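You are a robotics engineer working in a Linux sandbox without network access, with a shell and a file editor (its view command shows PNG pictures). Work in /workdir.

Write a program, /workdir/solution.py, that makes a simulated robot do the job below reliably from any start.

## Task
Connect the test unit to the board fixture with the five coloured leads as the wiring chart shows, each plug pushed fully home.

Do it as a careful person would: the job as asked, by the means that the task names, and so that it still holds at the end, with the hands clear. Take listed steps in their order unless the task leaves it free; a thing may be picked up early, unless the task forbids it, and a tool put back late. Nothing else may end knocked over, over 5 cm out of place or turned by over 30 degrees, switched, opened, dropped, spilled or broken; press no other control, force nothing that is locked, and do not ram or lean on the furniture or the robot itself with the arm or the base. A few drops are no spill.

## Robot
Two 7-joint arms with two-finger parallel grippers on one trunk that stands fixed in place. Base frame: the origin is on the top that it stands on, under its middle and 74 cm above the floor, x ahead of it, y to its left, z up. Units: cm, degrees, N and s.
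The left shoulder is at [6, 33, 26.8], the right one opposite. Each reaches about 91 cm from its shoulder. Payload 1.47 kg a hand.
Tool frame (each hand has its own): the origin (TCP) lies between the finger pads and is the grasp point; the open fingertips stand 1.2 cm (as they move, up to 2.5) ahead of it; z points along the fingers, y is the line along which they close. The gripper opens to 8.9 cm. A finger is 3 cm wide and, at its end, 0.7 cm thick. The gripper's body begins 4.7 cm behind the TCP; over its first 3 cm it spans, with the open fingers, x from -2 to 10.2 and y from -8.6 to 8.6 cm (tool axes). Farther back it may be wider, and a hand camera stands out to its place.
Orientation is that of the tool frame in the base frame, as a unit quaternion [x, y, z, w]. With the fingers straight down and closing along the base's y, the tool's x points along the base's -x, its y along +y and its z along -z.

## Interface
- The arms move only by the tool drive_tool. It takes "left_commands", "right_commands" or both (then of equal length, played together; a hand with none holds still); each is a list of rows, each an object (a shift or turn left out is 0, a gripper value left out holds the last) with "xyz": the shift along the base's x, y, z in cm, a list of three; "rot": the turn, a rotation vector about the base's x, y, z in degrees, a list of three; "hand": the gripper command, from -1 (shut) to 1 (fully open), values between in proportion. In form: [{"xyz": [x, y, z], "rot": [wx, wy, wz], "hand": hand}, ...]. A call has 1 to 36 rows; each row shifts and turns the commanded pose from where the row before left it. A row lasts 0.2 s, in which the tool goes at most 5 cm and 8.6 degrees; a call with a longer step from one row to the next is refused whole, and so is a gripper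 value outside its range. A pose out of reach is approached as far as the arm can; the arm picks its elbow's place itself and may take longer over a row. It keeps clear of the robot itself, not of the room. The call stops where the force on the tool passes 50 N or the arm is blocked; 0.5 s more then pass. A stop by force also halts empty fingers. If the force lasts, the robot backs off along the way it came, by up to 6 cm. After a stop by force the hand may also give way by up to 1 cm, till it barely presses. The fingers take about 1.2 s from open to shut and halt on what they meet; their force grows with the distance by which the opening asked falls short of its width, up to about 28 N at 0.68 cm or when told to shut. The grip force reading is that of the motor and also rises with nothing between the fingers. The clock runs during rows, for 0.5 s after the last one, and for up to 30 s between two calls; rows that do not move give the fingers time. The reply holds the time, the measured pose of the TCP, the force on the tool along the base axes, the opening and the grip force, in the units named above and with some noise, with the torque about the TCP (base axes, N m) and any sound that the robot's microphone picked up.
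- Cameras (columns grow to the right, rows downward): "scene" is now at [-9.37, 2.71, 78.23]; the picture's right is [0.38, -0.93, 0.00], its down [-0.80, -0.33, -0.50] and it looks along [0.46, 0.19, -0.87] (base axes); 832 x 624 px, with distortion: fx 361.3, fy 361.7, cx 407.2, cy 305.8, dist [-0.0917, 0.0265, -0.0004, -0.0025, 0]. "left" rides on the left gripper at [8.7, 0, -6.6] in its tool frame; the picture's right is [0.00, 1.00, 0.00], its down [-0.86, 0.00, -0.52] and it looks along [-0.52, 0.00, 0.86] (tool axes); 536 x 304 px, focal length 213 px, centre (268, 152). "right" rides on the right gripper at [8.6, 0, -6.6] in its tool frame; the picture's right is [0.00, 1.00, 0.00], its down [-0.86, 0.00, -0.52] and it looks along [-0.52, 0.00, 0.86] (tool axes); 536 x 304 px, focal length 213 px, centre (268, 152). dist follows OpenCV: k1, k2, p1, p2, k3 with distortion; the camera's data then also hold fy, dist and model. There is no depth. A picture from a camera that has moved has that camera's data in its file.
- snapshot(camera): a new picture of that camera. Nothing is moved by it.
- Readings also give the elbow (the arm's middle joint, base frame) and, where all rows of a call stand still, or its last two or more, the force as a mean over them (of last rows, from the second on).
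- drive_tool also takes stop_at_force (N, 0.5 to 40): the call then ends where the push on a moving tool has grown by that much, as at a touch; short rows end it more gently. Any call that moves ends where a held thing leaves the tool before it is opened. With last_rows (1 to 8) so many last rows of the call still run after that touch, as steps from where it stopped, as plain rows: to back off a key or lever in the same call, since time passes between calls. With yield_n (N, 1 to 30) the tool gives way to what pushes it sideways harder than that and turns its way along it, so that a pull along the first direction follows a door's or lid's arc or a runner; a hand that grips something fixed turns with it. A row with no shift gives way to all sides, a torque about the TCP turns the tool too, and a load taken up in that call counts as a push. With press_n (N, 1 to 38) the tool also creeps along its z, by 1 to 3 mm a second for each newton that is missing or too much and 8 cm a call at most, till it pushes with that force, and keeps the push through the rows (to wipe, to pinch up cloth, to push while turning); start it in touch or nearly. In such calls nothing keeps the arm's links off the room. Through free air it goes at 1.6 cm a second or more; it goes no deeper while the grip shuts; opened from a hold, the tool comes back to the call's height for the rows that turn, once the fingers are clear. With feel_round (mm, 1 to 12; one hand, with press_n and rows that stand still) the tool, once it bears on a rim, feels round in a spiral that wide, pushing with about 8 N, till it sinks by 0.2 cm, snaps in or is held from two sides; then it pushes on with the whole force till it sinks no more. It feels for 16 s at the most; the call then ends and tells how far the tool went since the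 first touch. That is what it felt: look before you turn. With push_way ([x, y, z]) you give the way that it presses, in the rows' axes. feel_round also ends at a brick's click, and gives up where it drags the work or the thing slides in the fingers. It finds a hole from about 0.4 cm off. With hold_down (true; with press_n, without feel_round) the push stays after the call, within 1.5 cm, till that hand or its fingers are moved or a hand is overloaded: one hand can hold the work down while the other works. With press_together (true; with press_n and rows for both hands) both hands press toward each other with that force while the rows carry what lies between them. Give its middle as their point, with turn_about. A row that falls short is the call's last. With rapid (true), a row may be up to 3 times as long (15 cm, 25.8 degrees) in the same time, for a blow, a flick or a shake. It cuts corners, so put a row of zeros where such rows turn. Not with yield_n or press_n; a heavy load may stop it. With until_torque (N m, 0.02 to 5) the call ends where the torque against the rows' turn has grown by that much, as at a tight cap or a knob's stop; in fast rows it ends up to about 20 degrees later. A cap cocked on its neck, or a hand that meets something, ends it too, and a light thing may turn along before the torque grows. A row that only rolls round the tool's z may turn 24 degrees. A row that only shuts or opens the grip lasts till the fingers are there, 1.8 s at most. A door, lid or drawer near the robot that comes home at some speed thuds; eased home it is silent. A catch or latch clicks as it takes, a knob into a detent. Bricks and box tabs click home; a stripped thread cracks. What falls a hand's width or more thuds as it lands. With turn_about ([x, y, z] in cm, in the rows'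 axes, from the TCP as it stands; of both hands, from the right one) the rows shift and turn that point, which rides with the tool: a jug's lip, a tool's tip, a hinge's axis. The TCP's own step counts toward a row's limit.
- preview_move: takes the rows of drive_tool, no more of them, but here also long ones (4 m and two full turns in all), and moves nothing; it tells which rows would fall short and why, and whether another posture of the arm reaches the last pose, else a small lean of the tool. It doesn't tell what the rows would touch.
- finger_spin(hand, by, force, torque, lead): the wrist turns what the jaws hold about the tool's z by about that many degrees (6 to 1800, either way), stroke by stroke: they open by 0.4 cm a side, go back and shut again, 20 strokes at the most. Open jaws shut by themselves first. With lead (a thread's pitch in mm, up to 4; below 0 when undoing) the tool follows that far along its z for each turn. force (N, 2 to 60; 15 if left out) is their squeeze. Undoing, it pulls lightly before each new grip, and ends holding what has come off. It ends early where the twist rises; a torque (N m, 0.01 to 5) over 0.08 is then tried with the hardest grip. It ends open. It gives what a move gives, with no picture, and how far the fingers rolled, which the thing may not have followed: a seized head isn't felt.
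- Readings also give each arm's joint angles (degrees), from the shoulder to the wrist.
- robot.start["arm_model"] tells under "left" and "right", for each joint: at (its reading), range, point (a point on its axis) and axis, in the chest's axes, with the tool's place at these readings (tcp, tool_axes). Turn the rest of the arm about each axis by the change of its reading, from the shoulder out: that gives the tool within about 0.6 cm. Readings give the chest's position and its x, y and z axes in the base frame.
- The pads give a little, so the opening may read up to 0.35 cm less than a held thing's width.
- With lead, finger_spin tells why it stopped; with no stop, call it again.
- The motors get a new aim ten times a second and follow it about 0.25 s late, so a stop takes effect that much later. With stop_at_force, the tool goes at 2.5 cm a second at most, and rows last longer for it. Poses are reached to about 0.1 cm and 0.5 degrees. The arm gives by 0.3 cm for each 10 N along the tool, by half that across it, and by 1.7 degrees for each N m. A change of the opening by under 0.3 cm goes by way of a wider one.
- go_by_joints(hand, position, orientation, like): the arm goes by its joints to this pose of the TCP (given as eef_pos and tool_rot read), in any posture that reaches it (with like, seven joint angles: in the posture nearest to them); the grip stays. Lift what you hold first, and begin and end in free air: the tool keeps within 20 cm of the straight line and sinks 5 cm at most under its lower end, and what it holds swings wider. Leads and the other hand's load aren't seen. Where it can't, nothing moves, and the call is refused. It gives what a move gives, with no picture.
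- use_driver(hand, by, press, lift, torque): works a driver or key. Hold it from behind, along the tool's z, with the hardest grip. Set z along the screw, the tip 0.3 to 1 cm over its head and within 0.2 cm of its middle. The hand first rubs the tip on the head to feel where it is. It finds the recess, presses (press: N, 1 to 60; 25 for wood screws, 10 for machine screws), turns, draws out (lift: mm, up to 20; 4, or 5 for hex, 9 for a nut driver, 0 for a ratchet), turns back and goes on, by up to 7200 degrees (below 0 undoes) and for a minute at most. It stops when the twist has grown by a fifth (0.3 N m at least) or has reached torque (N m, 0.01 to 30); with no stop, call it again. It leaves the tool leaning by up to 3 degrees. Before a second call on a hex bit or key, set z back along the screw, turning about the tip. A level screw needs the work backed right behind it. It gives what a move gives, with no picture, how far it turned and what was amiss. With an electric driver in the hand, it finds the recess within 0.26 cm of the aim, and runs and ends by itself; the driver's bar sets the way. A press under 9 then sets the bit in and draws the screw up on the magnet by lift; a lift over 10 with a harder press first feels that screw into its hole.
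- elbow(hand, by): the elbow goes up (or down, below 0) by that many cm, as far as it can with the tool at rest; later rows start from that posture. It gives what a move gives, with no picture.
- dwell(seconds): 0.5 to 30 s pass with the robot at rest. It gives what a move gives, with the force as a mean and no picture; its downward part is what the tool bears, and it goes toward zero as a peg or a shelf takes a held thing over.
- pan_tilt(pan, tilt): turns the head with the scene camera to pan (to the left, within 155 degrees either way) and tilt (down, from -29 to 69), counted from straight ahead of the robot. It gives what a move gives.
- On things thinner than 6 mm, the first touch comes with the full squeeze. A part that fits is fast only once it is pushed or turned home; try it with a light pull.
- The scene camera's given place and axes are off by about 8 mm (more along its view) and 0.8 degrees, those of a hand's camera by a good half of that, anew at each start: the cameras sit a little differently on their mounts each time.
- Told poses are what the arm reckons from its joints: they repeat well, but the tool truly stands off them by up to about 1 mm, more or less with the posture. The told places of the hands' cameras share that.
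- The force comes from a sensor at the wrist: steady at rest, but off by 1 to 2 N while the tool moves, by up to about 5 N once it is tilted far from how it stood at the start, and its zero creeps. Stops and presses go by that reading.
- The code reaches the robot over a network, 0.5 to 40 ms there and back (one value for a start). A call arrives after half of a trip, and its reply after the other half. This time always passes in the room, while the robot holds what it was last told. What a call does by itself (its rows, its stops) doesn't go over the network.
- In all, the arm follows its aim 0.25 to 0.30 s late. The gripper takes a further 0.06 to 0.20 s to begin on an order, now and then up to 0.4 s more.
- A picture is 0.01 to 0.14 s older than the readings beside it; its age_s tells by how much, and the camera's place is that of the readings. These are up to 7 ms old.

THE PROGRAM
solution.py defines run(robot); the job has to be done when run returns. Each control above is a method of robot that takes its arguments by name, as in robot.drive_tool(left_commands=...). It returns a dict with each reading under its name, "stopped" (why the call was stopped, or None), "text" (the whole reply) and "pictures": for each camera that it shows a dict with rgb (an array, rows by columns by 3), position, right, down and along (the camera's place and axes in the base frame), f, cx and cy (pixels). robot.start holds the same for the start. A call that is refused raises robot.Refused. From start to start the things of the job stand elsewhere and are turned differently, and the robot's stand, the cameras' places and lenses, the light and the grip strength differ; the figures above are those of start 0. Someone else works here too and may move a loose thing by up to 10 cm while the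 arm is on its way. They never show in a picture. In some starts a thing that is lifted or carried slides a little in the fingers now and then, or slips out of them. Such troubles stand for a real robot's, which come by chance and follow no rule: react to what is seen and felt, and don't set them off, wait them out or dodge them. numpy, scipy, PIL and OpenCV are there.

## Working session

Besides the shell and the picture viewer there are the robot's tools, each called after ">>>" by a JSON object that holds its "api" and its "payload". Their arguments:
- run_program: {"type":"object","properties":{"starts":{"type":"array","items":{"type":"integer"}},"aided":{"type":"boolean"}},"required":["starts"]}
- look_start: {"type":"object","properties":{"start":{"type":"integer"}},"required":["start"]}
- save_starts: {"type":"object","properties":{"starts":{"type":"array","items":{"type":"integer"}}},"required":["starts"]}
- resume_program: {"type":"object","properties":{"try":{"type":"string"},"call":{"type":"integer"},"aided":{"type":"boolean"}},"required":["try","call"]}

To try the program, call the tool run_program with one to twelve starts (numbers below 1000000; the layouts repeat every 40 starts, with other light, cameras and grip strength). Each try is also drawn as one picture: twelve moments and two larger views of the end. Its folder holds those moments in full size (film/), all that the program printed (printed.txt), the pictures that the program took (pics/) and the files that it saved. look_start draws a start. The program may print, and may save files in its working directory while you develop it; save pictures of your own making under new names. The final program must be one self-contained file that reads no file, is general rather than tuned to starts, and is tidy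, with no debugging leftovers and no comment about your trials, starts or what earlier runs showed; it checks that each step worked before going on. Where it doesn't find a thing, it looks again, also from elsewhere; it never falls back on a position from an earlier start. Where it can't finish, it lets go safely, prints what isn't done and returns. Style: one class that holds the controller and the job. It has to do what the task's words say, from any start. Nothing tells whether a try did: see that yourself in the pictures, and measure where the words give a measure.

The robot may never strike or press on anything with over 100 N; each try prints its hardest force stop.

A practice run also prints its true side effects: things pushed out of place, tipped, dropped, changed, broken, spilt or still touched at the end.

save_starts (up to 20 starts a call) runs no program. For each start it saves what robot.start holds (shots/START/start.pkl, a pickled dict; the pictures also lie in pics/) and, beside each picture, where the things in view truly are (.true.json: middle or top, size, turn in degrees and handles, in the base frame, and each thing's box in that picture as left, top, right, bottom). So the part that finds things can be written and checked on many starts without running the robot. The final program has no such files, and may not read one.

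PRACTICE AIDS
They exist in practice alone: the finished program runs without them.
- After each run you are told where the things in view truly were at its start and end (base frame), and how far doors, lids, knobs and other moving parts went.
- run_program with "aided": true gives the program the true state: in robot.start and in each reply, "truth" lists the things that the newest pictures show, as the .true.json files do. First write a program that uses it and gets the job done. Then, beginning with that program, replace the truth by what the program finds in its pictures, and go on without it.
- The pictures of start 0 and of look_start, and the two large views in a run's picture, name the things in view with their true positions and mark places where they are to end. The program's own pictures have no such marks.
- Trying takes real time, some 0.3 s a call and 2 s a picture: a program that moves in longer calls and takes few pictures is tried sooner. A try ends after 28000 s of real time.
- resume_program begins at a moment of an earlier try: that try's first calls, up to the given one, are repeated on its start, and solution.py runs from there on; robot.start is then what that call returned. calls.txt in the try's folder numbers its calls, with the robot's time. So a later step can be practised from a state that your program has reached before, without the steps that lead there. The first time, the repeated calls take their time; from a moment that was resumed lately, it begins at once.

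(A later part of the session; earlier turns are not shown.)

>>> {"api": "run_program", "payload": {"starts": [641,642,643,644,645,647,648,651,652,653,654,657]}}

```text
start 641: the program ran to its end; ended at 596 s after 330 calls; force stops 0; side effects: none; picture: runs/051_start641/film.png
truly, at the start (base frame, cm): yellow test lead middle [47.6, 9.2, 0.3]; yellow plug middle [29.4, -5.0, 0.7], turned 71.0 degrees; yellow plug middle [65.0, 24.9, 0.7], turned 61.0 degrees; red test lead middle [40.6, 6.3, 0.4]; red plug middle [20.6, -7.2, 0.7], turned -10.0 degrees; red plug middle [60.6, 19.7, 0.7], turned 77.0 degrees; green test lead middle [42.8, 34.4, 0.3]; green plug middle [25.6, 17.5, 0.7], turned 14.0 degrees; green plug middle [60.6, 50.7, 0.7], turned -16.0 degrees; black test lead middle [35.7, 21.8, 0.3]; black plug middle [15.0, 9.2, 0.7], turned -9.0 degrees; black plug middle [55.7, 35.2, 0.7], turned 55.0 degrees; blue test lead middle [42.9, 29.3, 0.5]; blue plug middle [27.4, 11.5, 0.7], turned -85.0 degrees; blue plug middle [54.4, 50.3, 0.7], turned 50.0 degrees
truly, at the end (base frame, cm): yellow test lead middle [42.0, 18.3, 1.9]; yellow plug middle [26.4, 19.6, 4.0], turned -132.0 degrees; yellow plug middle [41.4, 34.5, 4.0], turned 19.0 degrees; red test lead middle [37.9, 15.0, 1.9]; red plug middle [21.0, 14.2, 4.0], turned -106.0 degrees; red plug middle [38.7, 31.9, 4.0], turned 48.0 degrees; green test lead middle [48.1, 24.8, 1.9]; green plug middle [31.8, 24.9, 4.0], turned -163.0 degrees; green plug middle [46.8, 39.9, 4.0], turned -179.0 degrees; black test lead middle [41.5, 19.6, 1.9]; black plug middle [23.7, 16.9, 4.0], turned -137.0 degrees; black plug middle [44.1, 37.2, 4.0], turned -36.0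 degrees; blue test lead middle [46.6, 24.6, 2.2]; blue plug middle [29.1, 22.3, 4.0], turned -136.0 degrees; blue plug middle [49.4, 42.6, 4.0], turned -148.0 degrees

start 642: the program ran to its end; ended at 589 s after 331 calls; force stops 0; side effects: none; picture: runs/051_start642/film.png
truly, at the start (base frame, cm): yellow test lead middle [44.8, 26.6, 0.3]; yellow plug middle [24.0, 14.2, 0.7], turned 30.0 degrees; yellow plug middle [65.5, 39.2, 0.7], turned -45.0 degrees; red test lead middle [34.6, 6.1, 0.4]; red plug middle [18.7, -11.8, 0.7], turned -9.0 degrees; red plug middle [53.0, 21.7, 0.7], turned -178.0 degrees; green test lead middle [38.7, 9.3, 0.3]; green plug middle [24.6, -10.3, 0.7], turned 70.0 degrees; green plug middle [53.2, 28.7, 0.7], turned 65.0 degrees; black test lead middle [33.3, 11.9, 0.3]; black plug middle [18.1, -7.0, 0.7], turned -73.0 degrees; black plug middle [47.8, 31.3, 0.7], turned 55.0 degrees; blue test lead middle [33.8, 23.4, 0.3]; blue plug middle [18.4, 4.8, 0.7], turned 1.0 degrees; blue plug middle [49.2, 42.1, 0.7], turned 58.0 degrees; wiring chart middle [40.9, 74.2, 13.3], turned 34.0 degrees
truly, at the end (base frame, cm): yellow test lead middle [36.3, 14.0, 1.9]; yellow plug middle [19.3, 12.5, 4.0], turned -145.0 degrees; yellow plug middle [34.3, 27.5, 4.0], turned -157.0 degrees; red test lead middle [31.1, 8.3, 1.8]; red plug middle [13.9, 7.1, 4.0], turned -40.0 degrees; red plug middle [31.6, 24.8, 4.0], turned 22.0 degrees; green test lead middle [40.7, 17.0, 2.0]; green plug middle [24.7, 17.9, 4.0], turned -2.0 degrees; green plug middle [39.7, 32.9, 4.0], turned -159.0 degrees; black test lead middle [34.5, 12.5, 2.0]; black plug middle [16.6, 9.8, 4.0], turned -48.0 degrees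; black plug middle [37.0, 30.2, 4.0], turned -107.0 degrees; blue test lead middle [39.2, 17.5, 1.9]; blue plug middle [22.0, 15.2, 4.0], turned -126.0 degrees; blue plug middle [42.4, 35.5, 4.0], turned -133.0 degrees

start 643: the program ran to its end; ended at 537 s after 288 calls; force stops 0; side effects: none; picture: runs/051_start643/film.png
truly, at the start (base frame, cm): yellow test lead middle [42.6, 2.2, 0.3]; yellow plug middle [26.2, -15.6, 0.7], turned 93.0 degrees; yellow plug middle [58.9, 20.1, 0.7], turned 26.0 degrees; red test lead middle [32.8, -0.5, 0.3]; red plug middle [19.7, -20.5, 0.7], turned 139.0 degrees; red plug middle [47.5, 18.5, 0.7], turned 43.0 degrees; green test lead middle [41.2, 9.9, 0.4]; green plug middle [26.3, -9.0, 0.7], turned 51.0 degrees; green plug middle [56.0, 28.8, 0.7], turned 94.0 degrees; black test lead middle [23.8, 7.3, 0.3]; black plug middle [6.6, -9.7, 0.7], turned 26.0 degrees; black plug middle [41.0, 24.4, 0.7], turned 50.0 degrees; blue test lead middle [29.2, 14.7, 0.3]; blue plug middle [11.7, -2.1, 0.7], turned 16.0 degrees; blue plug middle [46.6, 31.5, 0.7], turned 47.0 degrees; wiring chart middle [44.0, 70.7, 13.3], turned 35.0 degrees
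truly, at the end (base frame, cm): yellow test lead middle [35.1, 11.4, 1.9]; yellow plug middle [19.3, 12.5, 4.0], turned -104.0 degrees; yellow plug middle [34.3, 27.5, 4.0], turned 73.0 degrees; red test lead middle [30.9, 8.0, 1.9]; red plug middle [13.9, 7.1, 4.0], turned 42.0 degrees; red plug middle [31.7, 24.7, 4.0], turned -122.0 degrees; green test lead middle [40.7, 17.0, 1.8]; green plug middle [24.7, 17.9, 4.0], turned -148.0 degrees; green plug middle [39.7, 32.9, 4.0], turned 61.0 degrees; black test lead middle [34.4, 12.5, 1.9]; black plug middle [16.6, 9.8, 4.0], turned -115.0 degrees; black plug middle [37.0, 30.2, 4.0], turned -140.0 degrees; blue test lead middle [39.6, 17.8, 1.8]; blue plug middle [22.0, 15.2, 4.0], turned -145.0 degrees; blue plug middle [42.4, 35.5, 4.0], turned -179.0 degrees

start 644: the program ran to its end; ended at 503 s after 274 calls; force stops 0; side effects: none; picture: runs/051_start644/film.png
truly, at the start (base frame, cm): yellow test lead middle [49.4, 16.6, 0.4]; yellow plug middle [30.9, 1.4, 0.7], turned 37.0 degrees; yellow plug middle [65.8, 34.4, 0.7], turned -51.0 degrees; red test lead middle [46.0, 7.8, 0.3]; red plug middle [27.1, -7.2, 0.7], turned 76.0 degrees; red plug middle [63.8, 24.3, 0.7], turned -92.0 degrees; green test lead middle [43.5, 11.2, 0.3]; green plug middle [32.2, -9.9, 0.7], turned 59.0 degrees; green plug middle [56.5, 31.4, 0.7], turned 49.0 degrees; black test lead middle [30.3, 9.3, 0.3]; black plug middle [15.0, -9.5, 0.7], turned -7.0 degrees; black plug middle [45.6, 28.0, 0.7], turned -56.0 degrees; blue test lead middle [37.2, 20.1, 0.3]; blue plug middle [20.5, 2.7, 0.7], turned 18.0 degrees; blue plug middle [54.1, 37.4, 0.7], turned 66.0 degrees; wiring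 chart middle [50.2, 71.1, 13.3], turned 31.0 degrees
truly, at the end (base frame, cm): yellow test lead middle [38.7, 15.1, 1.9]; yellow plug middle [22.9, 16.0, 4.0], turned -159.0 degrees; yellow plug middle [37.9, 31.0, 4.0], turned 79.0 degrees; red test lead middle [34.5, 11.5, 2.2]; red plug middle [17.5, 10.7, 4.0], turned -84.0 degrees; red plug middle [35.2, 28.3, 4.0], turned -139.0 degrees; green test lead middle [44.4, 20.7, 1.9]; green plug middle [28.2, 21.4, 4.0], turned -92.0 degrees; green plug middle [43.2, 36.4, 4.0], turned 20.0 degrees; black test lead middle [38.0, 16.1, 2.0]; black plug middle [20.2, 13.3, 4.0], turned -90.0 degrees; black plug middle [40.5, 33.7, 4.0], turned -131.0 degrees; blue test lead middle [43.0, 21.1, 1.8]; blue plug middle [25.5, 18.7, 4.0], turned -140.0 degrees; blue plug middle [45.9, 39.1, 4.0], turned -143.0 degrees

start 645: the program ran to its end; ended at 547 s after 303 calls; force stops 0; side effects: none; picture: runs/051_start645/film.png
truly, at the start (base frame, cm): yellow test lead middle [46.7, 7.7, 0.3]; yellow plug middle [30.3, -10.0, 0.7], turned 90.0 degrees; yellow plug middle [63.1, 25.5, 0.7], turned 31.0 degrees; red test lead middle [39.9, 6.9, 0.3]; red plug middle [22.8, -10.2, 0.7], turned 40.0 degrees; red plug middle [57.1, 23.9, 0.7], turned 5.0 degrees; green test lead middle [39.7, 17.2, 0.3]; green plug middle [24.0, -1.2, 0.7], turned 37.0 degrees; green plug middle [55.4, 35.6, 0.7], turned 48.0 degrees; black test lead middle [22.7, 7.3, 0.4]; black plug middle [9.6, -13.0, 0.7], turned 167.0 degrees; black plug middle [34.8, 28.3, 0.7], turned 63.0 degrees; blue test lead middle [31.1, 21.6, 0.3]; blue plug middle [13.6, 4.9, 0.7], turned 11.0 degrees; blue plug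 middle [48.4, 38.5, 0.7], turned 10.0 degrees; wiring chart middle [40.7, 72.7, 13.3], turned 24.0 degrees
truly, at the end (base frame, cm): yellow test lead middle [35.0, 11.3, 1.9]; yellow plug middle [19.3, 12.5, 4.0], turned -125.0 degrees; yellow plug middle [34.4, 27.4, 4.0], turned 73.0 degrees; red test lead middle [30.9, 8.1, 1.9]; red plug middle [13.9, 7.1, 4.0], turned 42.0 degrees; red plug middle [31.6, 24.8, 4.0], turned 65.0 degrees; green test lead middle [40.7, 17.1, 1.8]; green plug middle [24.7, 17.9, 4.0], turned -135.0 degrees; green plug middle [39.7, 32.9, 4.0], turned 147.0 degrees; black test lead middle [34.5, 12.6, 1.9]; black plug middle [16.6, 9.8, 4.0], turned -102.0 degrees; black plug middle [37.0, 30.1, 4.0], turned 34.0 degrees; blue test lead middle [39.5, 17.8, 1.8]; blue plug middle [22.0, 15.2, 4.0], turned -116.0 degrees; blue plug middle [42.4, 35.5, 4.0], turned 125.0 degrees

start 647: the program ran to its end; ended at 566 s after 320 calls; force stops 0; side effects: none; picture: runs/051_start647/film.png
truly, at the start (base frame, cm): yellow test lead middle [50.3, 17.1, 0.3]; yellow plug middle [33.2, -0.1, 0.7], turned 88.0 degrees; yellow plug middle [67.4, 34.2, 0.7], turned 29.0 degrees; red test lead middle [39.3, 0.7, 0.3]; red plug middle [22.2, -16.4, 0.7], turned 40.0 degrees; red plug middle [56.4, 17.9, 0.7], turned 5.0 degrees; green test lead middle [33.6, 16.7, 0.4]; green plug middle [22.4, -4.6, 0.7], turned 113.0 degrees; green plug middle [46.0, 37.4, 0.7], turned 24.0 degrees; black test lead middle [31.0, 10.5, 0.3]; black plug middle [13.4, -5.6, 0.7], turned 21.0 degrees; black plug middle [48.3, 27.2, 0.7], turned 42.0 degrees; blue test lead middle [36.7, 20.8, 0.3]; blue plug middle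 [18.7, 5.0, 0.7], turned 8.0 degrees; blue plug middle [54.5, 37.1, 0.7], turned 39.0 degrees; wiring chart middle [41.6, 69.7, 13.3], turned 27.0 degrees
truly, at the end (base frame, cm): yellow test lead middle [34.9, 11.2, 1.9]; yellow plug middle [19.3, 12.5, 4.0], turned 52.0 degrees; yellow plug middle [34.3, 27.5, 4.0], turned 78.0 degrees; red test lead middle [30.9, 7.8, 2.1]; red plug middle [14.0, 7.1, 4.0], turned -49.0 degrees; red plug middle [31.6, 24.8, 4.0], turned 12.0 degrees; green test lead middle [40.8, 17.2, 1.8]; green plug middle [24.7, 17.9, 4.0], turned -2.0 degrees; green plug middle [39.7, 32.9, 4.0], turned 6.0 degrees; black test lead middle [34.4, 12.4, 2.0]; black plug middle [16.6, 9.8, 4.0], turned 27.0 degrees; black plug middle [37.0, 30.1, 4.0], turned 21.0 degrees; blue test lead middle [39.7, 17.8, 1.8]; blue plug middle [22.0, 15.2, 4.0], turned -135.0 degrees; blue plug middle [42.4, 35.5, 4.0], turned 108.0 degrees

start 648: the program ran to its end; ended at 530 s after 290 calls; force stops 0; side effects: none; picture: runs/051_start648/film.png
truly, at the start (base frame, cm): yellow test lead middle [54.4, 15.0, 0.3]; yellow plug middle [36.7, -1.5, 0.7], turned 86.0 degrees; yellow plug middle [72.1, 31.5, 0.7], turned 26.0 degrees; red test lead middle [41.7, 8.5, 0.3]; red plug middle [26.4, -10.3, 0.7], turned 46.0 degrees; red plug middle [57.1, 27.2, 0.7], turned 11.0 degrees; green test lead middle [49.7, 25.2, 0.3]; green plug middle [32.7, 8.0, 0.7], turned 33.0 degrees; green plug middle [66.7, 42.4, 0.7], turned 44.0 degrees; black test lead middle [33.6, 15.4, 0.4]; black plug middle [22.0, -5.8, 0.7], turned 1.0 degrees; black plug middle [44.2, 37.1, 0.7], turned 62.0 degrees; blue test lead middle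 [41.0, 30.0, 0.3]; blue plug middle [25.1, 11.9, 0.7], turned 25.0 degrees; blue plug middle [57.9, 47.2, 0.7], turned 26.0 degrees; wiring chart middle [48.6, 77.9, 13.3], turned 37.0 degrees
truly, at the end (base frame, cm): yellow test lead middle [42.0, 18.3, 1.9]; yellow plug middle [26.4, 19.6, 4.0], turned -137.0 degrees; yellow plug middle [41.4, 34.5, 4.0], turned -144.0 degrees; red test lead middle [37.9, 15.1, 1.9]; red plug middle [21.0, 14.2, 4.0], turned -49.0 degrees; red plug middle [38.7, 31.9, 4.0], turned -112.0 degrees; green test lead middle [48.2, 24.6, 1.9]; green plug middle [31.8, 24.9, 4.0], turned 143.0 degrees; green plug middle [46.8, 39.9, 4.0], turned -167.0 degrees; black test lead middle [41.6, 19.6, 1.9]; black plug middle [23.7, 16.9, 4.0], turned -65.0 degrees; black plug middle [44.1, 37.2, 4.0], turned -128.0 degrees; blue test lead middle [46.8, 25.0, 1.8]; blue plug middle [29.1, 22.3, 4.0], turned -135.0 degrees; blue plug middle [49.4, 42.6, 4.0], turned 98.0 degrees

start 651: the program ran to its end; ended at 478 s after 274 calls; force stops 0; side effects: none; picture: runs/051_start651/film.png
truly, at the start (base frame, cm): yellow test lead middle [48.3, 7.8, 0.3]; yellow plug middle [31.5, -9.6, 0.7], turned 89.0 degrees; yellow plug middle [65.1, 25.2, 0.7], turned 29.0 degrees; red test lead middle [38.9, 6.8, 0.3]; red plug middle [19.9, -7.4, 0.7], turned 22.0 degrees; red plug middle [56.4, 23.4, 0.7], turned 18.0 degrees; green test lead middle [40.7, 15.4, 0.3]; green plug middle [25.6, -3.5, 0.7], turned -44.0 degrees; green plug middle [56.4, 33.8, 0.7], turned 48.0 degrees; black test lead middle [29.7, 4.5, 0.3]; black plug middle [16.7, -15.8, 0.7], turned 59.0 degrees; black plug middle [42.9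, 24.8, 0.7], turned 58.0 degrees; blue test lead middle [33.9, 22.7, 0.3]; blue plug middle [19.1, 3.6, 0.7], turned 25.0 degrees; blue plug middle [48.7, 41.9, 0.7], turned 55.0 degrees; wiring chart middle [32.0, 62.8, 13.3], turned 18.0 degrees
truly, at the end (base frame, cm): yellow test lead middle [34.9, 11.2, 2.1]; yellow plug middle [19.3, 12.5, 4.0], turned -120.0 degrees; yellow plug middle [34.3, 27.5, 4.0], turned 75.0 degrees; red test lead middle [30.7, 8.1, 1.9]; red plug middle [13.9, 7.1, 4.0], turned -115.0 degrees; red plug middle [31.6, 24.8, 4.0], turned 45.0 degrees; green test lead middle [40.9, 17.3, 1.9]; green plug middle [24.7, 17.9, 4.0], turned -132.0 degrees; green plug middle [39.7, 32.9, 4.0], turned 147.0 degrees; black test lead middle [34.3, 12.2, 2.0]; black plug middle [16.6, 9.8, 4.0], turned 39.0 degrees; black plug middle [37.0, 30.1, 4.0], turned 26.0 degrees; blue test lead middle [39.6, 17.7, 1.8]; blue plug middle [22.0, 15.2, 4.0], turned -139.0 degrees; blue plug middle [42.4, 35.5, 4.0], turned 87.0 degrees

start 652: the program ran to its end; ended at 514 s after 277 calls; force stops 0; side effects: none; picture: runs/051_start652/film.png
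truly, at the start (base frame, cm): yellow test lead middle [50.2, 16.7, 0.3]; yellow plug middle [37.2, -3.7, 0.7], turned 118.0 degrees; yellow plug middle [63.1, 37.2, 0.7], turned 94.0 degrees; red test lead middle [32.2, 5.4, 0.3]; red plug middle [14.5, -11.1, 0.7], turned 25.0 degrees; red plug middle [48.6, 23.2, 0.7], turned -20.0 degrees; green test lead middle [41.1, 9.5, 0.4]; green plug middle [25.9, -9.4, 0.7], turned 135.0 degrees; green plug middle [57.4, 27.3, 0.9], turned -37.0 degrees; black test lead middle [30.9, 11.9, 0.3]; black plug middle [14.3, -5.6, 0.7], turned 32.0 degrees; black plug middle [47.4, 29.6, 0.7], turned 51.0 degrees; blue test lead middle [35.1, 18.4, 0.3]; blue plug middle [18.5, 0.8, 0.7], turned 17.0 degrees; blue plug middle [51.6, 36.1, 0.7], turned 48.0 degrees; wiring chart middle [40.4, 72.3, 13.3], turned 36.0 degrees
truly, at the end (base frame, cm): yellow test lead middle [35.0, 11.2, 2.0]; yellow plug middle [19.3, 12.5, 4.0], turned -132.0 degrees; yellow plug middle [34.4, 27.4, 4.0], turned 129.0 degrees; red test lead middle [30.6, 7.8, 1.8]; red plug middle [13.9, 7.1, 4.0], turned -123.0 degrees; red plug middle [31.6, 24.8, 4.0], turned -65.0 degrees; green test lead middle [40.8, 17.2, 1.9]; green plug middle [24.7, 17.9, 4.0], turned -128.0 degrees; green plug middle [39.7, 32.9, 4.0], turned -132.0 degrees; black test lead middle [34.5, 12.6, 1.9]; black plug middle [16.6, 9.8, 4.0], turned -119.0 degrees; black plug middle [37.0, 30.2, 4.0], turned -122.0 degrees; blue test lead middle [39.6, 17.7, 1.8]; blue plug middle [22.0, 15.2, 4.0], turned -137.0 degrees; blue plug middle [42.4, 35.5, 4.0], turned -156.0 degrees

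start 653: the program ran to its end; ended at 502 s after 276 calls; force stops 0; side effects: none; picture: runs/051_start653/film.png
truly, at the start (base frame, cm): yellow test lead middle [52.8, 16.2, 0.3]; yellow plug middle [37.1, -2.2, 0.7], turned 90.0 degrees; yellow plug middle [68.4, 34.7, 0.7], turned -11.0 degrees; red test lead middle [41.3, 4.6, 0.4]; red plug middle [23.3, -11.3, 0.7], turned -5.0 degrees; red plug middle [60.5, 19.1, 0.7], turned 77.0 degrees; green test lead middle [42.8, 12.8, 0.3]; green plug middle [24.5, -3.1, 0.7], turned 31.0 degrees; green plug middle [61.0, 28.7, 0.7], turned 40.0 degrees; black test lead middle [29.6, 13.3, 0.3]; black plug middle [10.3, -1.3, 0.7], turned 88.0 degrees; black plug middle [49.5, 27.1, 0.7], turned 35.0 degrees; blue test lead middle [42.0, 19.8, 0.3]; blue plug middle [25.4, 2.1, 0.7], turned -132.0 degrees; blue plug middle [58.8, 37.1, 0.7], turned 140.0 degrees; wiring chart middle [47.6, 74.7, 13.3], turned 34.0 degrees
truly, at the end (base frame, cm): yellow test lead middle [38.5, 14.8, 1.9]; yellow plug middle [22.8, 16.0, 4.0], turned 78.0 degrees; yellow plug middle [37.9, 31.0, 4.0], turned 76.0 degrees; red test lead middle [34.4, 11.5, 1.8]; red plug middle [17.5, 10.6, 4.0], turned 35.0 degrees; red plug middle [35.2, 28.2, 4.0], turned -28.0 degrees; green test lead middle [44.1, 20.5, 1.8]; green plug middle [28.2, 21.4, 4.0], turned -139.0 degrees; green plug middle [43.2, 36.4, 4.0], turned 31.0 degrees; black test lead middle [37.9, 16.1, 1.8]; black plug middle [20.2, 13.3, 4.0], turned -132.0 degrees; black plug middle [40.5, 33.7, 4.0], turned 169.0 degrees; blue test lead middle [43.2, 21.3, 1.9]; blue plug middle [25.5, 18.7, 4.0], turned 170.0 degrees; blue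 plug middle [45.9, 39.1, 4.0], turned -166.0 degrees

start 654: the program ran to its end; ended at 495 s after 274 calls; force stops 0; side effects: none; picture: runs/051_start654/film.png
truly, at the start (base frame, cm): yellow test lead middle [49.9, 11.7, 0.3]; yellow plug middle [31.8, -4.2, 0.7], turned 84.0 degrees; yellow plug middle [68.1, 27.7, 0.7], turned 25.0 degrees; red test lead middle [36.2, 4.3, 0.3]; red plug middle [18.5, -12.2, 0.7], turned 38.0 degrees; red plug middle [54.1, 20.7, 0.7], turned 3.0 degrees; green test lead middle [44.2, 21.3, 0.3]; green plug middle [27.2, 4.1, 0.7], turned 28.0 degrees; green plug middle [59.7, 39.7, 0.7], turned 50.0 degrees; black test lead middle [29.9, 9.8, 0.3]; black plug middle [12.5, -7.0, 0.7], turned -37.0 degrees; black plug middle [47.0, 27.0, 0.7], turned -162.0 degrees; blue test lead middle [35.7, 19.7, 0.3]; blue plug middle [19.1, 2.1, 0.7], turned 19.0 degrees; blue plug middle [52.3, 37.3, 0.7], turned 46.0 degrees; wiring chart middle [31.5, 65.4, 13.3], turned 24.0 degrees
truly, at the end (base frame, cm): yellow test lead middle [34.9, 11.2, 2.0]; yellow plug middle [19.3, 12.5, 4.0], turned 43.0 degrees; yellow plug middle [34.3, 27.5, 4.0], turned 77.0 degrees; red test lead middle [30.9, 8.0, 1.9]; red plug middle [13.9, 7.1, 4.0], turned -34.0 degrees; red plug middle [31.6, 24.8, 4.0], turned -121.0 degrees; green test lead middle [41.0, 17.3, 1.9]; green plug middle [24.7, 17.9, 4.0], turned -148.0 degrees; green plug middle [39.7, 32.9, 4.0], turned 81.0 degrees; black test lead middle [34.5, 12.6, 1.9]; black plug middle [16.6, 9.8, 4.0], turned -99.0 degrees; black plug middle [37.0, 30.2, 4.0], turned 31.0 degrees; blue test lead middle [39.5, 17.6, 1.8]; blue plug middle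 [22.0, 15.2, 4.0], turned -138.0 degrees; blue plug middle [42.4, 35.5, 4.0], turned 60.0 degrees

start 657: the program ran to its end; ended at 500 s after 281 calls; force stops 0; side effects: none; picture: runs/051_start657/film.png
truly, at the start (base frame, cm): yellow test lead middle [47.6, 17.8, 0.3]; yellow plug middle [34.3, -1.6, 0.7], turned 95.0 degrees; yellow plug middle [59.9, 38.1, 0.7], turned 15.0 degrees; red test lead middle [34.2, 7.0, 0.3]; red plug middle [16.0, -8.9, 0.7], turned -73.0 degrees; red plug middle [53.6, 21.3, 0.7], turned 32.0 degrees; green test lead middle [35.8, 15.5, 0.6]; green plug middle [24.5, -4.5, 0.7], turned 77.0 degrees; green plug middle [55.4, 27.7, 0.7], turned 16.0 degrees; black test lead middle [36.0, 21.0, 0.3]; black plug middle [23.0, 1.5, 0.7], turned -112.0 degrees; black plug middle [47.3, 41.8, 0.7], turned 94.0 degrees; blue test lead middle [35.0, 22.2, 0.4]; blue plug middle [16.9, 6.1, 0.7], turned 22.0 degrees; blue plug middle [53.2, 38.1, 0.7], turned 154.0 degrees; wiring chart middle [43.0, 72.2, 13.3], turned 31.0 degrees
truly, at the end (base frame, cm): yellow test lead middle [34.9, 11.3, 1.9]; yellow plug middle [19.3, 12.5, 4.0], turned -95.0 degrees; yellow plug middle [34.3, 27.5, 4.0], turned 88.0 degrees; red test lead middle [30.7, 7.9, 1.8]; red plug middle [13.9, 7.1, 4.0], turned 34.0 degrees; red plug middle [31.6, 24.8, 4.0], turned 32.0 degrees; green test lead middle [40.1, 17.5, 1.8]; green plug middle [24.7, 17.9, 4.0], turned -88.0 degrees; green plug middle [39.7, 32.9, 4.0], turned 43.0 degrees; black test lead middle [31.8, 13.4, 1.7]; black plug middle [16.6, 9.8, 4.0], turned -48.0 degrees; black plug middle [37.1, 30.1, 4.0], turned 141.0 degrees; blue test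 lead middle [39.7, 17.8, 1.9]; blue plug middle [22.0, 15.2, 4.0], turned -137.0 degrees; blue plug middle [42.4, 35.5, 4.0], turned 47.0 degrees
```

```bash
cd /workdir && cp dev/final_v4.py solution.py; python3 dev/sl.py 051 | grep -v "rocked True" | cut -c1-170
```

```text
== 641 
49 SWEEP green 0 [-14.2 2.2] right [-9. 2.4 2.6] -36.0 49.4
79 PULL green 0 [-14.4 7.9] left [0.6 6.7] [1.3 15.7]
281 H blue1 [27.6 1.] L (0, 0, 13)
521 PULL blue 1 [27.6 1.] left [12.8 9.5] [8.9 18.7]
END 10 596.4
(10 plain)
== 642 
51 SWEEP yellow 0 [-7.7 3.4] left [-3. 3.9 2.7] -26.0 51.0
252 H green1 [22.6 13.8] L  light TOO WIDE 1.45 5.9 0.11 caught 0.01 1.45
492 H red0 [-33. 17.7] R (0, 14, 0)
504 H red0 [-32.9 17.9] L  put down at [-24.2 18.8 2.9]
END 10 589.5
(10 plain)
== 643 
409 ROLL red 0 [-29.4 23.7] left [-0.1 -1. 0.]
END 10 537.4
(10 plain)
== 644 
407 H green0 [-21.1 24.8] R  cu0.75/0.0 snap
END 10 502.6
(8 plain)
== 645 
51 SWEEP blue 0 [-21.6 2.7] right [-16.5 2.9 2.6] -36.0 50.6
81 SWEEP black 1 [9.2 1.] left [4.5 2.7 2.6] -36.0 81.2
END 10 546.6
(10 plain)
== 647 
52 SWEEP green 1 [23.7 2.6] left [19.5 3.3 2.6] -36.0 51.9
470 H red0 [-31.7 22.9] R (0, 14, 0)
483 H red0 [-31.6 23.] L  put down at [-24.2 18.8 3.]
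END 10 566.0
(9 plain)
== 648 
53 SWEEP black 1 [12.5 0.8] left [7.5 2.7 2.6] -36.0 52.8
END 10 530.4
(9 plain)
== 651 
END 10 478.0
(9 plain)
== 652 
END 10 513.5
(9 plain)
== 653 
139 H black1 [15.7 13.3] L 
END 10 501.8
(9 plain)
== 654 
END 10 494.9
(9 plain)
== 657 
END 10 500.2
(7 plain)
```

```bash
cd /workdir && cmp solution.py dev/final_v4.py && echo clean-v4-in-place && python3 -m py_compile solution.py && grep -c "DEV\|pickle\|open(" solution.py; tail -5 solution.py; ls runs | tail -3
```

```text
clean-v4-in-place
0
        print("Not connected: " + ", ".join(undone) if undone else "All five leads are connected as the chart shows.")


def run(robot):
    LeadJob(robot).run()
051_start653
051_start654
051_start657
```

>>> {"api": "run_program", "payload": {"starts": [650,656,658,659,660,662,663,664,665,667]}}

```text
start 650: the program ran to its end; ended at 566 s after 319 calls; force stops 0; side effects: none; picture: runs/052_start650/film.png
truly, at the start (base frame, cm): yellow test lead middle [36.0, -4.6, 0.3]; yellow plug middle [19.6, -22.4, 0.7], turned 90.0 degrees; yellow plug middle [52.3, 13.3, 0.7], turned 31.0 degrees; red test lead middle [28.4, -3.2, 0.3]; red plug middle [11.7, -20.7, 0.7], turned 41.0 degrees; red plug middle [45.1, 14.3, 0.7], turned 6.0 degrees; green test lead middle [35.3, 11.2, 0.3]; green plug middle [18.3, -6.1, 0.7], turned 33.0 degrees; green plug middle [52.2, 28.5, 0.7], turned 44.0 degrees; black test lead middle [21.4, 3.6, 0.3]; black plug middle [2.2, -11.1, 0.7], turned 19.0 degrees; black plug middle [40.5, 18.4, 0.7], turned 43.0 degrees; blue test lead middle [27.2, 12.2, 0.3]; blue plug middle [9.3, -4.1, 0.7], turned 15.0 degrees; blue plug middle [45.1, 28.5, 0.7], turned 45.0 degrees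; wiring chart middle [43.4, 64.0, 13.3], turned 31.0 degrees
truly, at the end (base frame, cm): yellow test lead middle [31.6, 7.8, 1.9]; yellow plug middle [15.8, 9.0, 4.0], turned -55.0 degrees; yellow plug middle [30.8, 23.9, 4.0], turned 49.0 degrees; red test lead middle [27.4, 4.6, 1.9]; red plug middle [10.4, 3.6, 4.0], turned 57.0 degrees; red plug middle [28.1, 21.3, 4.0], turned 20.0 degrees; green test lead middle [37.7, 14.3, 1.8]; green plug middle [21.2, 14.3, 4.0], turned -143.0 degrees; green plug middle [36.2, 29.3, 4.0], turned -161.0 degrees; black test lead middle [31.3, 9.7, 1.9]; black plug middle [13.1, 6.3, 4.0], turned -36.0 degrees; black plug middle [33.5, 26.6, 4.0], turned 35.0 degrees; blue test lead middle [35.6, 14.0, 2.0]; blue plug middle [18.5, 11.6, 4.0], turned -29.0 degrees; blue plug middle [38.8, 32.0, 4.0], turned 24.0 degrees
All five leads are connected as the chart shows.

start 656: the program ran to its end; ended at 587 s after 315 calls; force stops 0; side effects: none; picture: runs/052_start656/film.png
truly, at the start (base frame, cm): yellow test lead middle [55.4, 18.7, 0.3]; yellow plug middle [37.9, 3.1, 0.7], turned 77.0 degrees; yellow plug middle [71.0, 37.0, 0.7], turned 83.0 degrees; red test lead middle [46.7, 15.6, 0.4]; red plug middle [30.4, -2.1, 0.7], turned 168.0 degrees; red plug middle [64.4, 31.8, 0.7], turned 26.0 degrees; green test lead middle [43.0, 12.3, 0.3]; green plug middle [23.6, -2.2, 0.7], turned 179.0 degrees; green plug middle [63.6, 24.9, 0.7], turned 25.0 degrees; black test lead middle [32.2, 17.1, 0.3]; black plug middle [13.5, 1.7, 0.7], turned 21.0 degrees; black plug middle [50.8, 32.5, 0.7], turned 45.0 degrees; blue test lead middle [28.9, 21.4, 0.3]; blue plug middle [10.3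, 5.9, 0.7], turned 12.0 degrees; blue plug middle [47.4, 37.0, 0.7], turned 43.0 degrees; wiring chart middle [48.7, 78.1, 13.3], turned 38.0 degrees
truly, at the end (base frame, cm): yellow test lead middle [43.5, 20.0, 1.9]; yellow plug middle [26.4, 19.6, 4.0], turned -162.0 degrees; yellow plug middle [41.4, 34.6, 4.0], turned 163.0 degrees; red test lead middle [38.0, 15.1, 1.8]; red plug middle [21.0, 14.2, 4.0], turned -129.0 degrees; red plug middle [38.7, 31.8, 4.0], turned -26.0 degrees; green test lead middle [45.0, 22.6, 2.2]; green plug middle [31.8, 24.9, 4.0], turned -139.0 degrees; green plug middle [46.8, 39.9, 4.0], turned 90.0 degrees; black test lead middle [41.5, 19.6, 1.9]; black plug middle [23.7, 16.9, 4.0], turned -139.0 degrees; black plug middle [44.1, 37.2, 4.0], turned -161.0 degrees; blue test lead middle [46.4, 24.6, 1.8]; blue plug middle [29.1, 22.3, 4.0], turned -136.0 degrees; blue plug middle [49.4, 42.6, 4.0], turned -156.0 degrees
All five leads are connected as the chart shows.

start 658: the program ran to its end; ended at 493 s after 272 calls; force stops 0; side effects: none; picture: runs/052_start658/film.png
truly, at the start (base frame, cm): yellow test lead middle [50.9, 10.3, 0.3]; yellow plug middle [34.2, -7.2, 0.7], turned 89.0 degrees; yellow plug middle [67.6, 27.8, 0.7], turned 30.0 degrees; red test lead middle [44.5, 12.8, 0.3]; red plug middle [29.1, -5.9, 0.7], turned 45.0 degrees; red plug middle [59.9, 31.4, 0.7], turned 10.0 degrees; green test lead middle [43.0, 19.1, 0.3]; green plug middle [26.0, 1.8, 0.7], turned 33.0 degrees; green plug middle [60.0, 36.2, 0.7], turned 44.0 degrees; black test lead middle [32.3, 20.2, 0.3]; black plug middle [12.4, 6.5, 0.7], turned 16.0 degrees; black plug middle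 [52.2, 34.0, 0.7], turned 40.0 degrees; blue test lead middle [45.7, 26.5, 0.3]; blue plug middle [26.8, 11.5, 0.7], turned 11.0 degrees; blue plug middle [64.6, 41.7, 0.7], turned 41.0 degrees; wiring chart middle [43.3, 77.1, 13.3], turned 30.0 degrees
truly, at the end (base frame, cm): yellow test lead middle [42.2, 18.5, 1.9]; yellow plug middle [26.4, 19.6, 4.0], turned -82.0 degrees; yellow plug middle [41.4, 34.6, 4.0], turned -144.0 degrees; red test lead middle [38.0, 15.1, 1.9]; red plug middle [21.0, 14.2, 4.0], turned -6.0 degrees; red plug middle [38.7, 31.8, 4.0], turned -32.0 degrees; green test lead middle [47.6, 23.9, 1.8]; green plug middle [31.8, 24.9, 4.0], turned -129.0 degrees; green plug middle [46.8, 39.9, 4.0], turned -102.0 degrees; black test lead middle [41.5, 19.7, 1.8]; black plug middle [23.7, 16.9, 4.0], turned -142.0 degrees; black plug middle [44.1, 37.2, 4.0], turned -139.0 degrees; blue test lead middle [46.6, 24.7, 1.8]; blue plug middle [29.1, 22.3, 4.0], turned -143.0 degrees; blue plug middle [49.4, 42.6, 4.0], turned -161.0 degrees
All five leads are connected as the chart shows.

start 659: the program ran to its end; ended at 576 s after 306 calls; force stops 0; side effects: none; picture: runs/052_start659/film.png
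truly, at the start (base frame, cm): yellow test lead middle [47.9, 13.0, 0.3]; yellow plug middle [33.1, -6.1, 0.7], turned 95.0 degrees; yellow plug middle [62.8, 32.1, 0.7], turned 36.0 degrees; red test lead middle [30.4, 5.1, 0.5]; red plug middle [13.6, -11.7, 0.7], turned 81.0 degrees; red plug middle [41.6, 26.1, 0.9], turned -12.0 degrees; green test lead middle [35.1, 27.5, 0.3]; green plug middle [20.4, 8.4, 0.7], turned 20.0 degrees; green plug middle [49.7, 46.8, 0.7], turned 17.0 degrees; black test lead middle [25.7, 7.5, 0.3]; black plug middle [8.3, -9.3, 0.7], turned 21.0 degrees; black plug middle [43.2, 24.1, 0.7], turned -117.0 degrees; blue test lead middle [30.5, 18.8, 0.3]; blue plug middle [14.6, 0.6, 0.7], turned 36.0 degrees; blue plug middle [46.4, 36.9, 0.7], turned 78.0 degrees
truly, at the end (base frame, cm): yellow test lead middle [34.9, 11.2, 2.1]; yellow plug middle [19.3, 12.5, 4.0], turned -116.0 degrees; yellow plug middle [34.3, 27.5, 4.0], turned 142.0 degrees; red test lead middle [30.9, 7.9, 2.2]; red plug middle [13.9, 7.1, 4.0], turned -141.0 degrees; red plug middle [31.6, 24.8, 4.0], turned 137.0 degrees; green test lead middle [41.2, 18.0, 1.8]; green plug middle [24.7, 17.9, 4.0], turned 98.0 degrees; green plug middle [39.7, 32.9, 4.0], turned -138.0 degrees; black test lead middle [33.8, 12.8, 2.1]; black plug middle [16.6, 9.8, 4.0], turned -140.0 degrees; black plug middle [37.0, 30.2, 4.0], turned -38.0 degrees; blue test lead middle [39.7, 17.7, 1.8]; blue plug middle [22.0, 15.2, 4.0], turned -155.0 degrees; blue plug middle [42.4, 35.5, 4.0], turned -127.0 degrees
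All five leads are connected as the chart shows.

start 660: the program ran to its end; ended at 483 s after 272 calls; force stops 0; side effects: none; picture: runs/052_start660/film.png
truly, at the start (base frame, cm): yellow test lead middle [50.9, 12.2, 0.3]; yellow plug middle [34.3, -4.2, 0.7], turned 85.0 degrees; yellow plug middle [65.5, 31.2, 0.7], turned 81.0 degrees; red test lead middle [40.6, 5.7, 0.4]; red plug middle [22.2, -9.8, 0.7], turned 97.0 degrees; red plug middle [60.2, 19.7, 0.7], turned 31.0 degrees; green test lead middle [47.6, 19.7, 0.3]; green plug middle [29.9, 3.2, 0.7], turned 32.0 degrees; green plug middle [65.3, 36.2, 0.7], turned 44.0 degrees; black test lead middle [35.1, 21.2, 0.3]; black plug middle [15.2, 7.5, 0.7], turned 32.0 degrees; black plug middle [55.1, 34.8, 0.7], turned 40.0 degrees; blue test lead middle [42.6, 22.8, 0.4]; blue plug middle [25.4, 8.6, 0.7], turned 80.0 degrees; blue plug middle [55.7, 42.2, 0.7], turned 140.0 degrees
truly, at the end (base frame, cm): yellow test lead middle [42.2, 18.4, 2.1]; yellow plug middle [26.4, 19.6, 4.0], turned -110.0 degrees; yellow plug middle [41.4, 34.6, 4.0], turned -143.0 degrees; red test lead middle [37.8, 14.8, 1.9]; red plug middle [21.0, 14.2, 4.0], turned -95.0 degrees; red plug middle [38.8, 31.8, 4.0], turned 36.0 degrees; green test lead middle [48.2, 24.6, 1.9]; green plug middle [31.8, 24.9, 4.0], turned -135.0 degrees; green plug middle [46.8, 39.9, 4.0], turned -163.0 degrees; black test lead middle [41.5, 19.6, 1.9]; black plug middle [23.7, 16.9, 4.0], turned -155.0 degrees; black plug middle [44.1, 37.2, 4.0], turned -157.0 degrees; blue test lead middle [46.7, 24.8, 1.8]; blue plug middle [29.1, 22.3, 4.0], turned -141.0 degrees; blue plug middle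 [49.4, 42.6, 4.0], turned -118.0 degrees
All five leads are connected as the chart shows.

start 662: the program ran to its end; ended at 488 s after 273 calls; force stops 0; side effects: none; picture: runs/052_start662/film.png
truly, at the start (base frame, cm): yellow test lead middle [28.6, 10.7, 0.4]; yellow plug middle [15.6, -9.7, 0.7], turned -72.0 degrees; yellow plug middle [41.5, 31.1, 0.7], turned 157.0 degrees; red test lead middle [41.5, 4.5, 0.3]; red plug middle [23.4, -11.6, 0.7], turned 37.0 degrees; red plug middle [59.7, 20.5, 0.7], turned 2.0 degrees; green test lead middle [42.7, 16.4, 0.3]; green plug middle [24.2, 0.7, 0.7], turned 30.0 degrees; green plug middle [61.1, 32.0, 0.7], turned 41.0 degrees; black test lead middle [33.1, 13.0, 0.3]; black plug middle [15.6, -3.4, 0.7], turned -73.0 degrees; black plug middle [50.2, 29.9, 0.7], turned 33.0 degrees; blue test lead middle [32.0, 17.4, 0.4]; blue plug middle [15.0, 0.2, 0.7], turned -50.0 degrees; blue plug middle [48.6, 34.9, 0.7], turned 117.0 degrees
truly, at the end (base frame, cm): yellow test lead middle [33.2, 10.4, 1.8]; yellow plug middle [19.3, 12.5, 4.0], turned 36.0 degrees; yellow plug middle [34.4, 27.4, 4.0], turned -130.0 degrees; red test lead middle [30.9, 7.9, 2.2]; red plug middle [13.9, 7.1, 4.0], turned 41.0 degrees; red plug middle [31.6, 24.8, 4.0], turned 115.0 degrees; green test lead middle [41.1, 17.5, 1.9]; green plug middle [24.7, 17.9, 4.0], turned -133.0 degrees; green plug middle [39.7, 32.9, 4.0], turned 105.0 degrees; black test lead middle [34.9, 13.0, 1.8]; black plug middle [16.6, 9.8, 4.0], turned -116.0 degrees; black plug middle [37.0, 30.2, 4.0], turned -12.0 degrees; blue test lead middle [39.0, 17.4, 1.9]; blue plug middle [22.0, 15.2, 4.0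], turned -143.0 degrees; blue plug middle [42.4, 35.5, 4.0], turned -143.0 degrees
All five leads are connected as the chart shows.

start 663: the program ran to its end; ended at 518 s after 287 calls; force stops 0; side effects: none; picture: runs/052_start663/film.png
truly, at the start (base frame, cm): yellow test lead middle [41.8, 0.8, 0.3]; yellow plug middle [24.8, -16.4, 0.7], turned 88.0 degrees; yellow plug middle [58.8, 18.1, 0.7], turned 29.0 degrees; red test lead middle [42.9, 11.2, 0.3]; red plug middle [27.2, -7.2, 0.7], turned 62.0 degrees; red plug middle [59.0, 29.2, 0.7], turned 10.0 degrees; green test lead middle [39.2, 17.2, 0.3]; green plug middle [23.2, -0.4, 0.7], turned 35.0 degrees; green plug middle [57.1, 33.0, 0.7], turned 2.0 degrees; black test lead middle [33.9, 7.9, 0.4]; black plug middle [21.5, -12.6, 0.7], turned 65.0 degrees; black plug middle [46.7, 28.4, 0.7], turned 56.0 degrees; blue test lead middle [36.4, 26.6, 0.3]; blue plug middle [22.5, 6.8, 0.7], turned 28.0 degrees; blue plug middle [50.1, 46.6, 0.7], turned 58.0 degrees; wiring chart middle [36.0, 71.6, 13.3], turned 27.0 degrees
truly, at the end (base frame, cm): yellow test lead middle [33.9, 10.7, 2.0]; yellow plug middle [19.3, 12.5, 4.0], turned -130.0 degrees; yellow plug middle [34.3, 27.5, 4.0], turned -118.0 degrees; red test lead middle [31.3, 8.4, 2.1]; red plug middle [14.0, 7.1, 4.0], turned 17.0 degrees; red plug middle [31.6, 24.8, 4.0], turned -40.0 degrees; green test lead middle [41.0, 17.5, 1.8]; green plug middle [24.7, 17.9, 4.0], turned -137.0 degrees; green plug middle [39.7, 32.9, 4.0], turned 142.0 degrees; black test lead middle [34.6, 12.5, 2.3]; black plug middle [16.6, 9.8, 4.0], turned -43.0 degrees; black plug middle [37.0, 30.2, 4.0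], turned 6.0 degrees; blue test lead middle [39.8, 17.9, 1.8]; blue plug middle [22.0, 15.2, 4.0], turned -122.0 degrees; blue plug middle [42.4, 35.5, 4.0], turned -132.0 degrees
All five leads are connected as the chart shows.

start 664: the program ran to its end; ended at 1490 s after 801 calls; force stops 1, the hardest at 50 N; side effects: none; picture: runs/052_start664/film.png
truly, at the start (base frame, cm): yellow test lead middle [50.7, 10.0, 0.3]; yellow plug middle [34.2, -7.7, 0.7], turned 90.0 degrees; yellow plug middle [67.2, 27.8, 0.7], turned 31.0 degrees; red test lead middle [46.0, 15.6, 0.3]; red plug middle [29.4, -2.0, 0.7], turned 42.0 degrees; red plug middle [62.6, 33.2, 0.7], turned 7.0 degrees; green test lead middle [46.0, 31.5, 0.3]; green plug middle [27.7, 15.6, 0.7], turned -57.0 degrees; green plug middle [64.4, 47.2, 0.7], turned -89.0 degrees; black test lead middle [36.1, 14.3, 0.3]; black plug middle [18.8, -2.7, 0.7], turned 26.0 degrees; black plug middle [53.3, 31.3, 0.7], turned 50.0 degrees; blue test lead middle [32.4, 21.5, 0.3]; blue plug middle [14.1, 5.6, 0.7], turned 19.0 degrees; blue plug middle [50.9, 37.1, 0.7], turned 36.0 degrees; wiring chart middle [41.2, 74.9, 13.3], turned 25.0 degrees
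truly, at the end (base frame, cm): yellow test lead middle [41.8, 18.1, 2.0]; yellow plug middle [26.4, 19.6, 4.0], turned 128.0 degrees; yellow plug middle [41.4, 34.6, 4.0], turned -62.0 degrees; red test lead middle [36.9, 14.2, 1.9]; red plug middle [21.0, 14.2, 4.0], turned 76.0 degrees; red plug middle [38.7, 31.9, 4.0], turned 32.0 degrees; green test lead middle [47.5, 23.8, 1.8]; green plug middle [31.8, 24.9, 4.0], turned -141.0 degrees; green plug middle [46.8, 39.9, 4.0], turned 6.0 degrees; black test lead middle [40.6, 19.5, 1.6]; black plug middle [23.7, 16.9, 4.0], turned 114.0 degrees; black plug middle [44.1, 37.2, 4.0], turned 90.0 degrees; blue test lead middle [45.8, 24.1, 1.8]; blue plug middle [29.1, 22.2, 4.0], turned -155.0 degrees; blue plug middle [49.5, 42.5, 4.0], turned -132.0 degrees
All five leads are connected as the chart shows.

start 665: the program ran to its end; ended at 500 s after 276 calls; force stops 0; side effects: none; picture: runs/052_start665/film.png
truly, at the start (base frame, cm): yellow test lead middle [50.2, 11.3, 0.3]; yellow plug middle [33.3, -6.0, 0.7], turned 89.0 degrees; yellow plug middle [67.1, 28.6, 0.7], turned 29.0 degrees; red test lead middle [46.9, 15.2, 0.3]; red plug middle [29.9, -2.1, 0.7], turned 40.0 degrees; red plug middle [63.9, 32.3, 0.7], turned 5.0 degrees; green test lead middle [44.3, 26.2, 0.4]; green plug middle [31.6, 6.5, 0.7], turned 106.0 degrees; green plug middle [56.5, 46.7, 0.7], turned 71.0 degrees; black test lead middle [33.4, 22.4, 0.3]; black plug middle [12.6, 9.9, 0.7], turned -105.0 degrees; black plug middle [53.6, 35.8, 0.7], turned -143.0 degrees; blue test lead middle [43.7, 25.2, 0.3]; blue plug middle [24.3, 11.2, 0.7], turned 6.0 degrees; blue plug middle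 [62.1, 40.7, 0.7], turned 45.0 degrees; wiring chart middle [53.8, 76.2, 13.3], turned 30.0 degrees
truly, at the end (base frame, cm): yellow test lead middle [42.2, 18.5, 1.9]; yellow plug middle [26.4, 19.6, 4.0], turned -99.0 degrees; yellow plug middle [41.4, 34.6, 4.0], turned -171.0 degrees; red test lead middle [38.0, 15.1, 1.9]; red plug middle [21.0, 14.2, 4.0], turned -95.0 degrees; red plug middle [38.8, 31.8, 4.0], turned -15.0 degrees; green test lead middle [48.0, 25.0, 1.7]; green plug middle [31.8, 24.9, 4.0], turned -105.0 degrees; green plug middle [46.8, 39.9, 4.0], turned -135.0 degrees; black test lead middle [41.3, 19.5, 1.9]; black plug middle [23.7, 16.9, 4.0], turned -135.0 degrees; black plug middle [44.1, 37.2, 4.0], turned 45.0 degrees; blue test lead middle [46.7, 24.7, 2.1]; blue plug middle [29.1, 22.3, 4.0], turned -138.0 degrees; blue plug middle [49.4, 42.6, 4.0], turned 169.0 degrees
All five leads are connected as the chart shows.

start 667: the program ran to its end; ended at 520 s after 287 calls; force stops 0; side effects: none; picture: runs/052_start667/film.png
truly, at the start (base frame, cm): yellow test lead middle [33.8, 1.4, 0.4]; yellow plug middle [14.4, -13.0, 0.7], turned 64.0 degrees; yellow plug middle [53.6, 15.2, 0.7], turned -51.0 degrees; red test lead middle [33.0, -1.6, 0.3]; red plug middle [18.1, -20.3, 0.7], turned 47.0 degrees; red plug middle [47.0, 18.0, 0.7], turned 61.0 degrees; green test lead middle [42.1, 9.7, 0.4]; green plug middle [25.2, -7.4, 0.7], turned 50.0 degrees; green plug middle [59.5, 26.4, 0.7], turned 84.0 degrees; black test lead middle [23.1, 6.5, 0.3]; black plug middle [3.2, -7.4, 0.7], turned -156.0 degrees; black plug middle [42.4, 21.1, 0.7], turned -147.0 degrees; blue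 test lead middle [34.4, 18.6, 0.3]; blue plug middle [15.3, 3.6, 0.7], turned -11.0 degrees; blue plug middle [53.2, 33.8, 0.7], turned 40.0 degrees; wiring chart middle [45.3, 70.5, 13.3], turned 33.0 degrees
truly, at the end (base frame, cm): yellow test lead middle [35.0, 11.3, 2.0]; yellow plug middle [19.3, 12.5, 4.0], turned 40.0 degrees; yellow plug middle [34.3, 27.5, 4.0], turned 54.0 degrees; red test lead middle [30.9, 8.1, 1.9]; red plug middle [13.9, 7.1, 4.0], turned -20.0 degrees; red plug middle [31.6, 24.8, 4.0], turned -101.0 degrees; green test lead middle [41.1, 17.8, 1.9]; green plug middle [24.7, 17.9, 4.0], turned -116.0 degrees; green plug middle [39.7, 32.9, 4.0], turned 126.0 degrees; black test lead middle [34.4, 12.5, 1.9]; black plug middle [16.6, 9.8, 4.0], turned 36.0 degrees; black plug middle [37.0, 30.2, 4.0], turned -138.0 degrees; blue test lead middle [39.6, 17.7, 1.8]; blue plug middle [22.0, 15.2, 4.0], turned -164.0 degrees; blue plug middle [42.5, 35.4, 4.0], turned 57.0 degrees
All five leads are connected as the chart shows.
```

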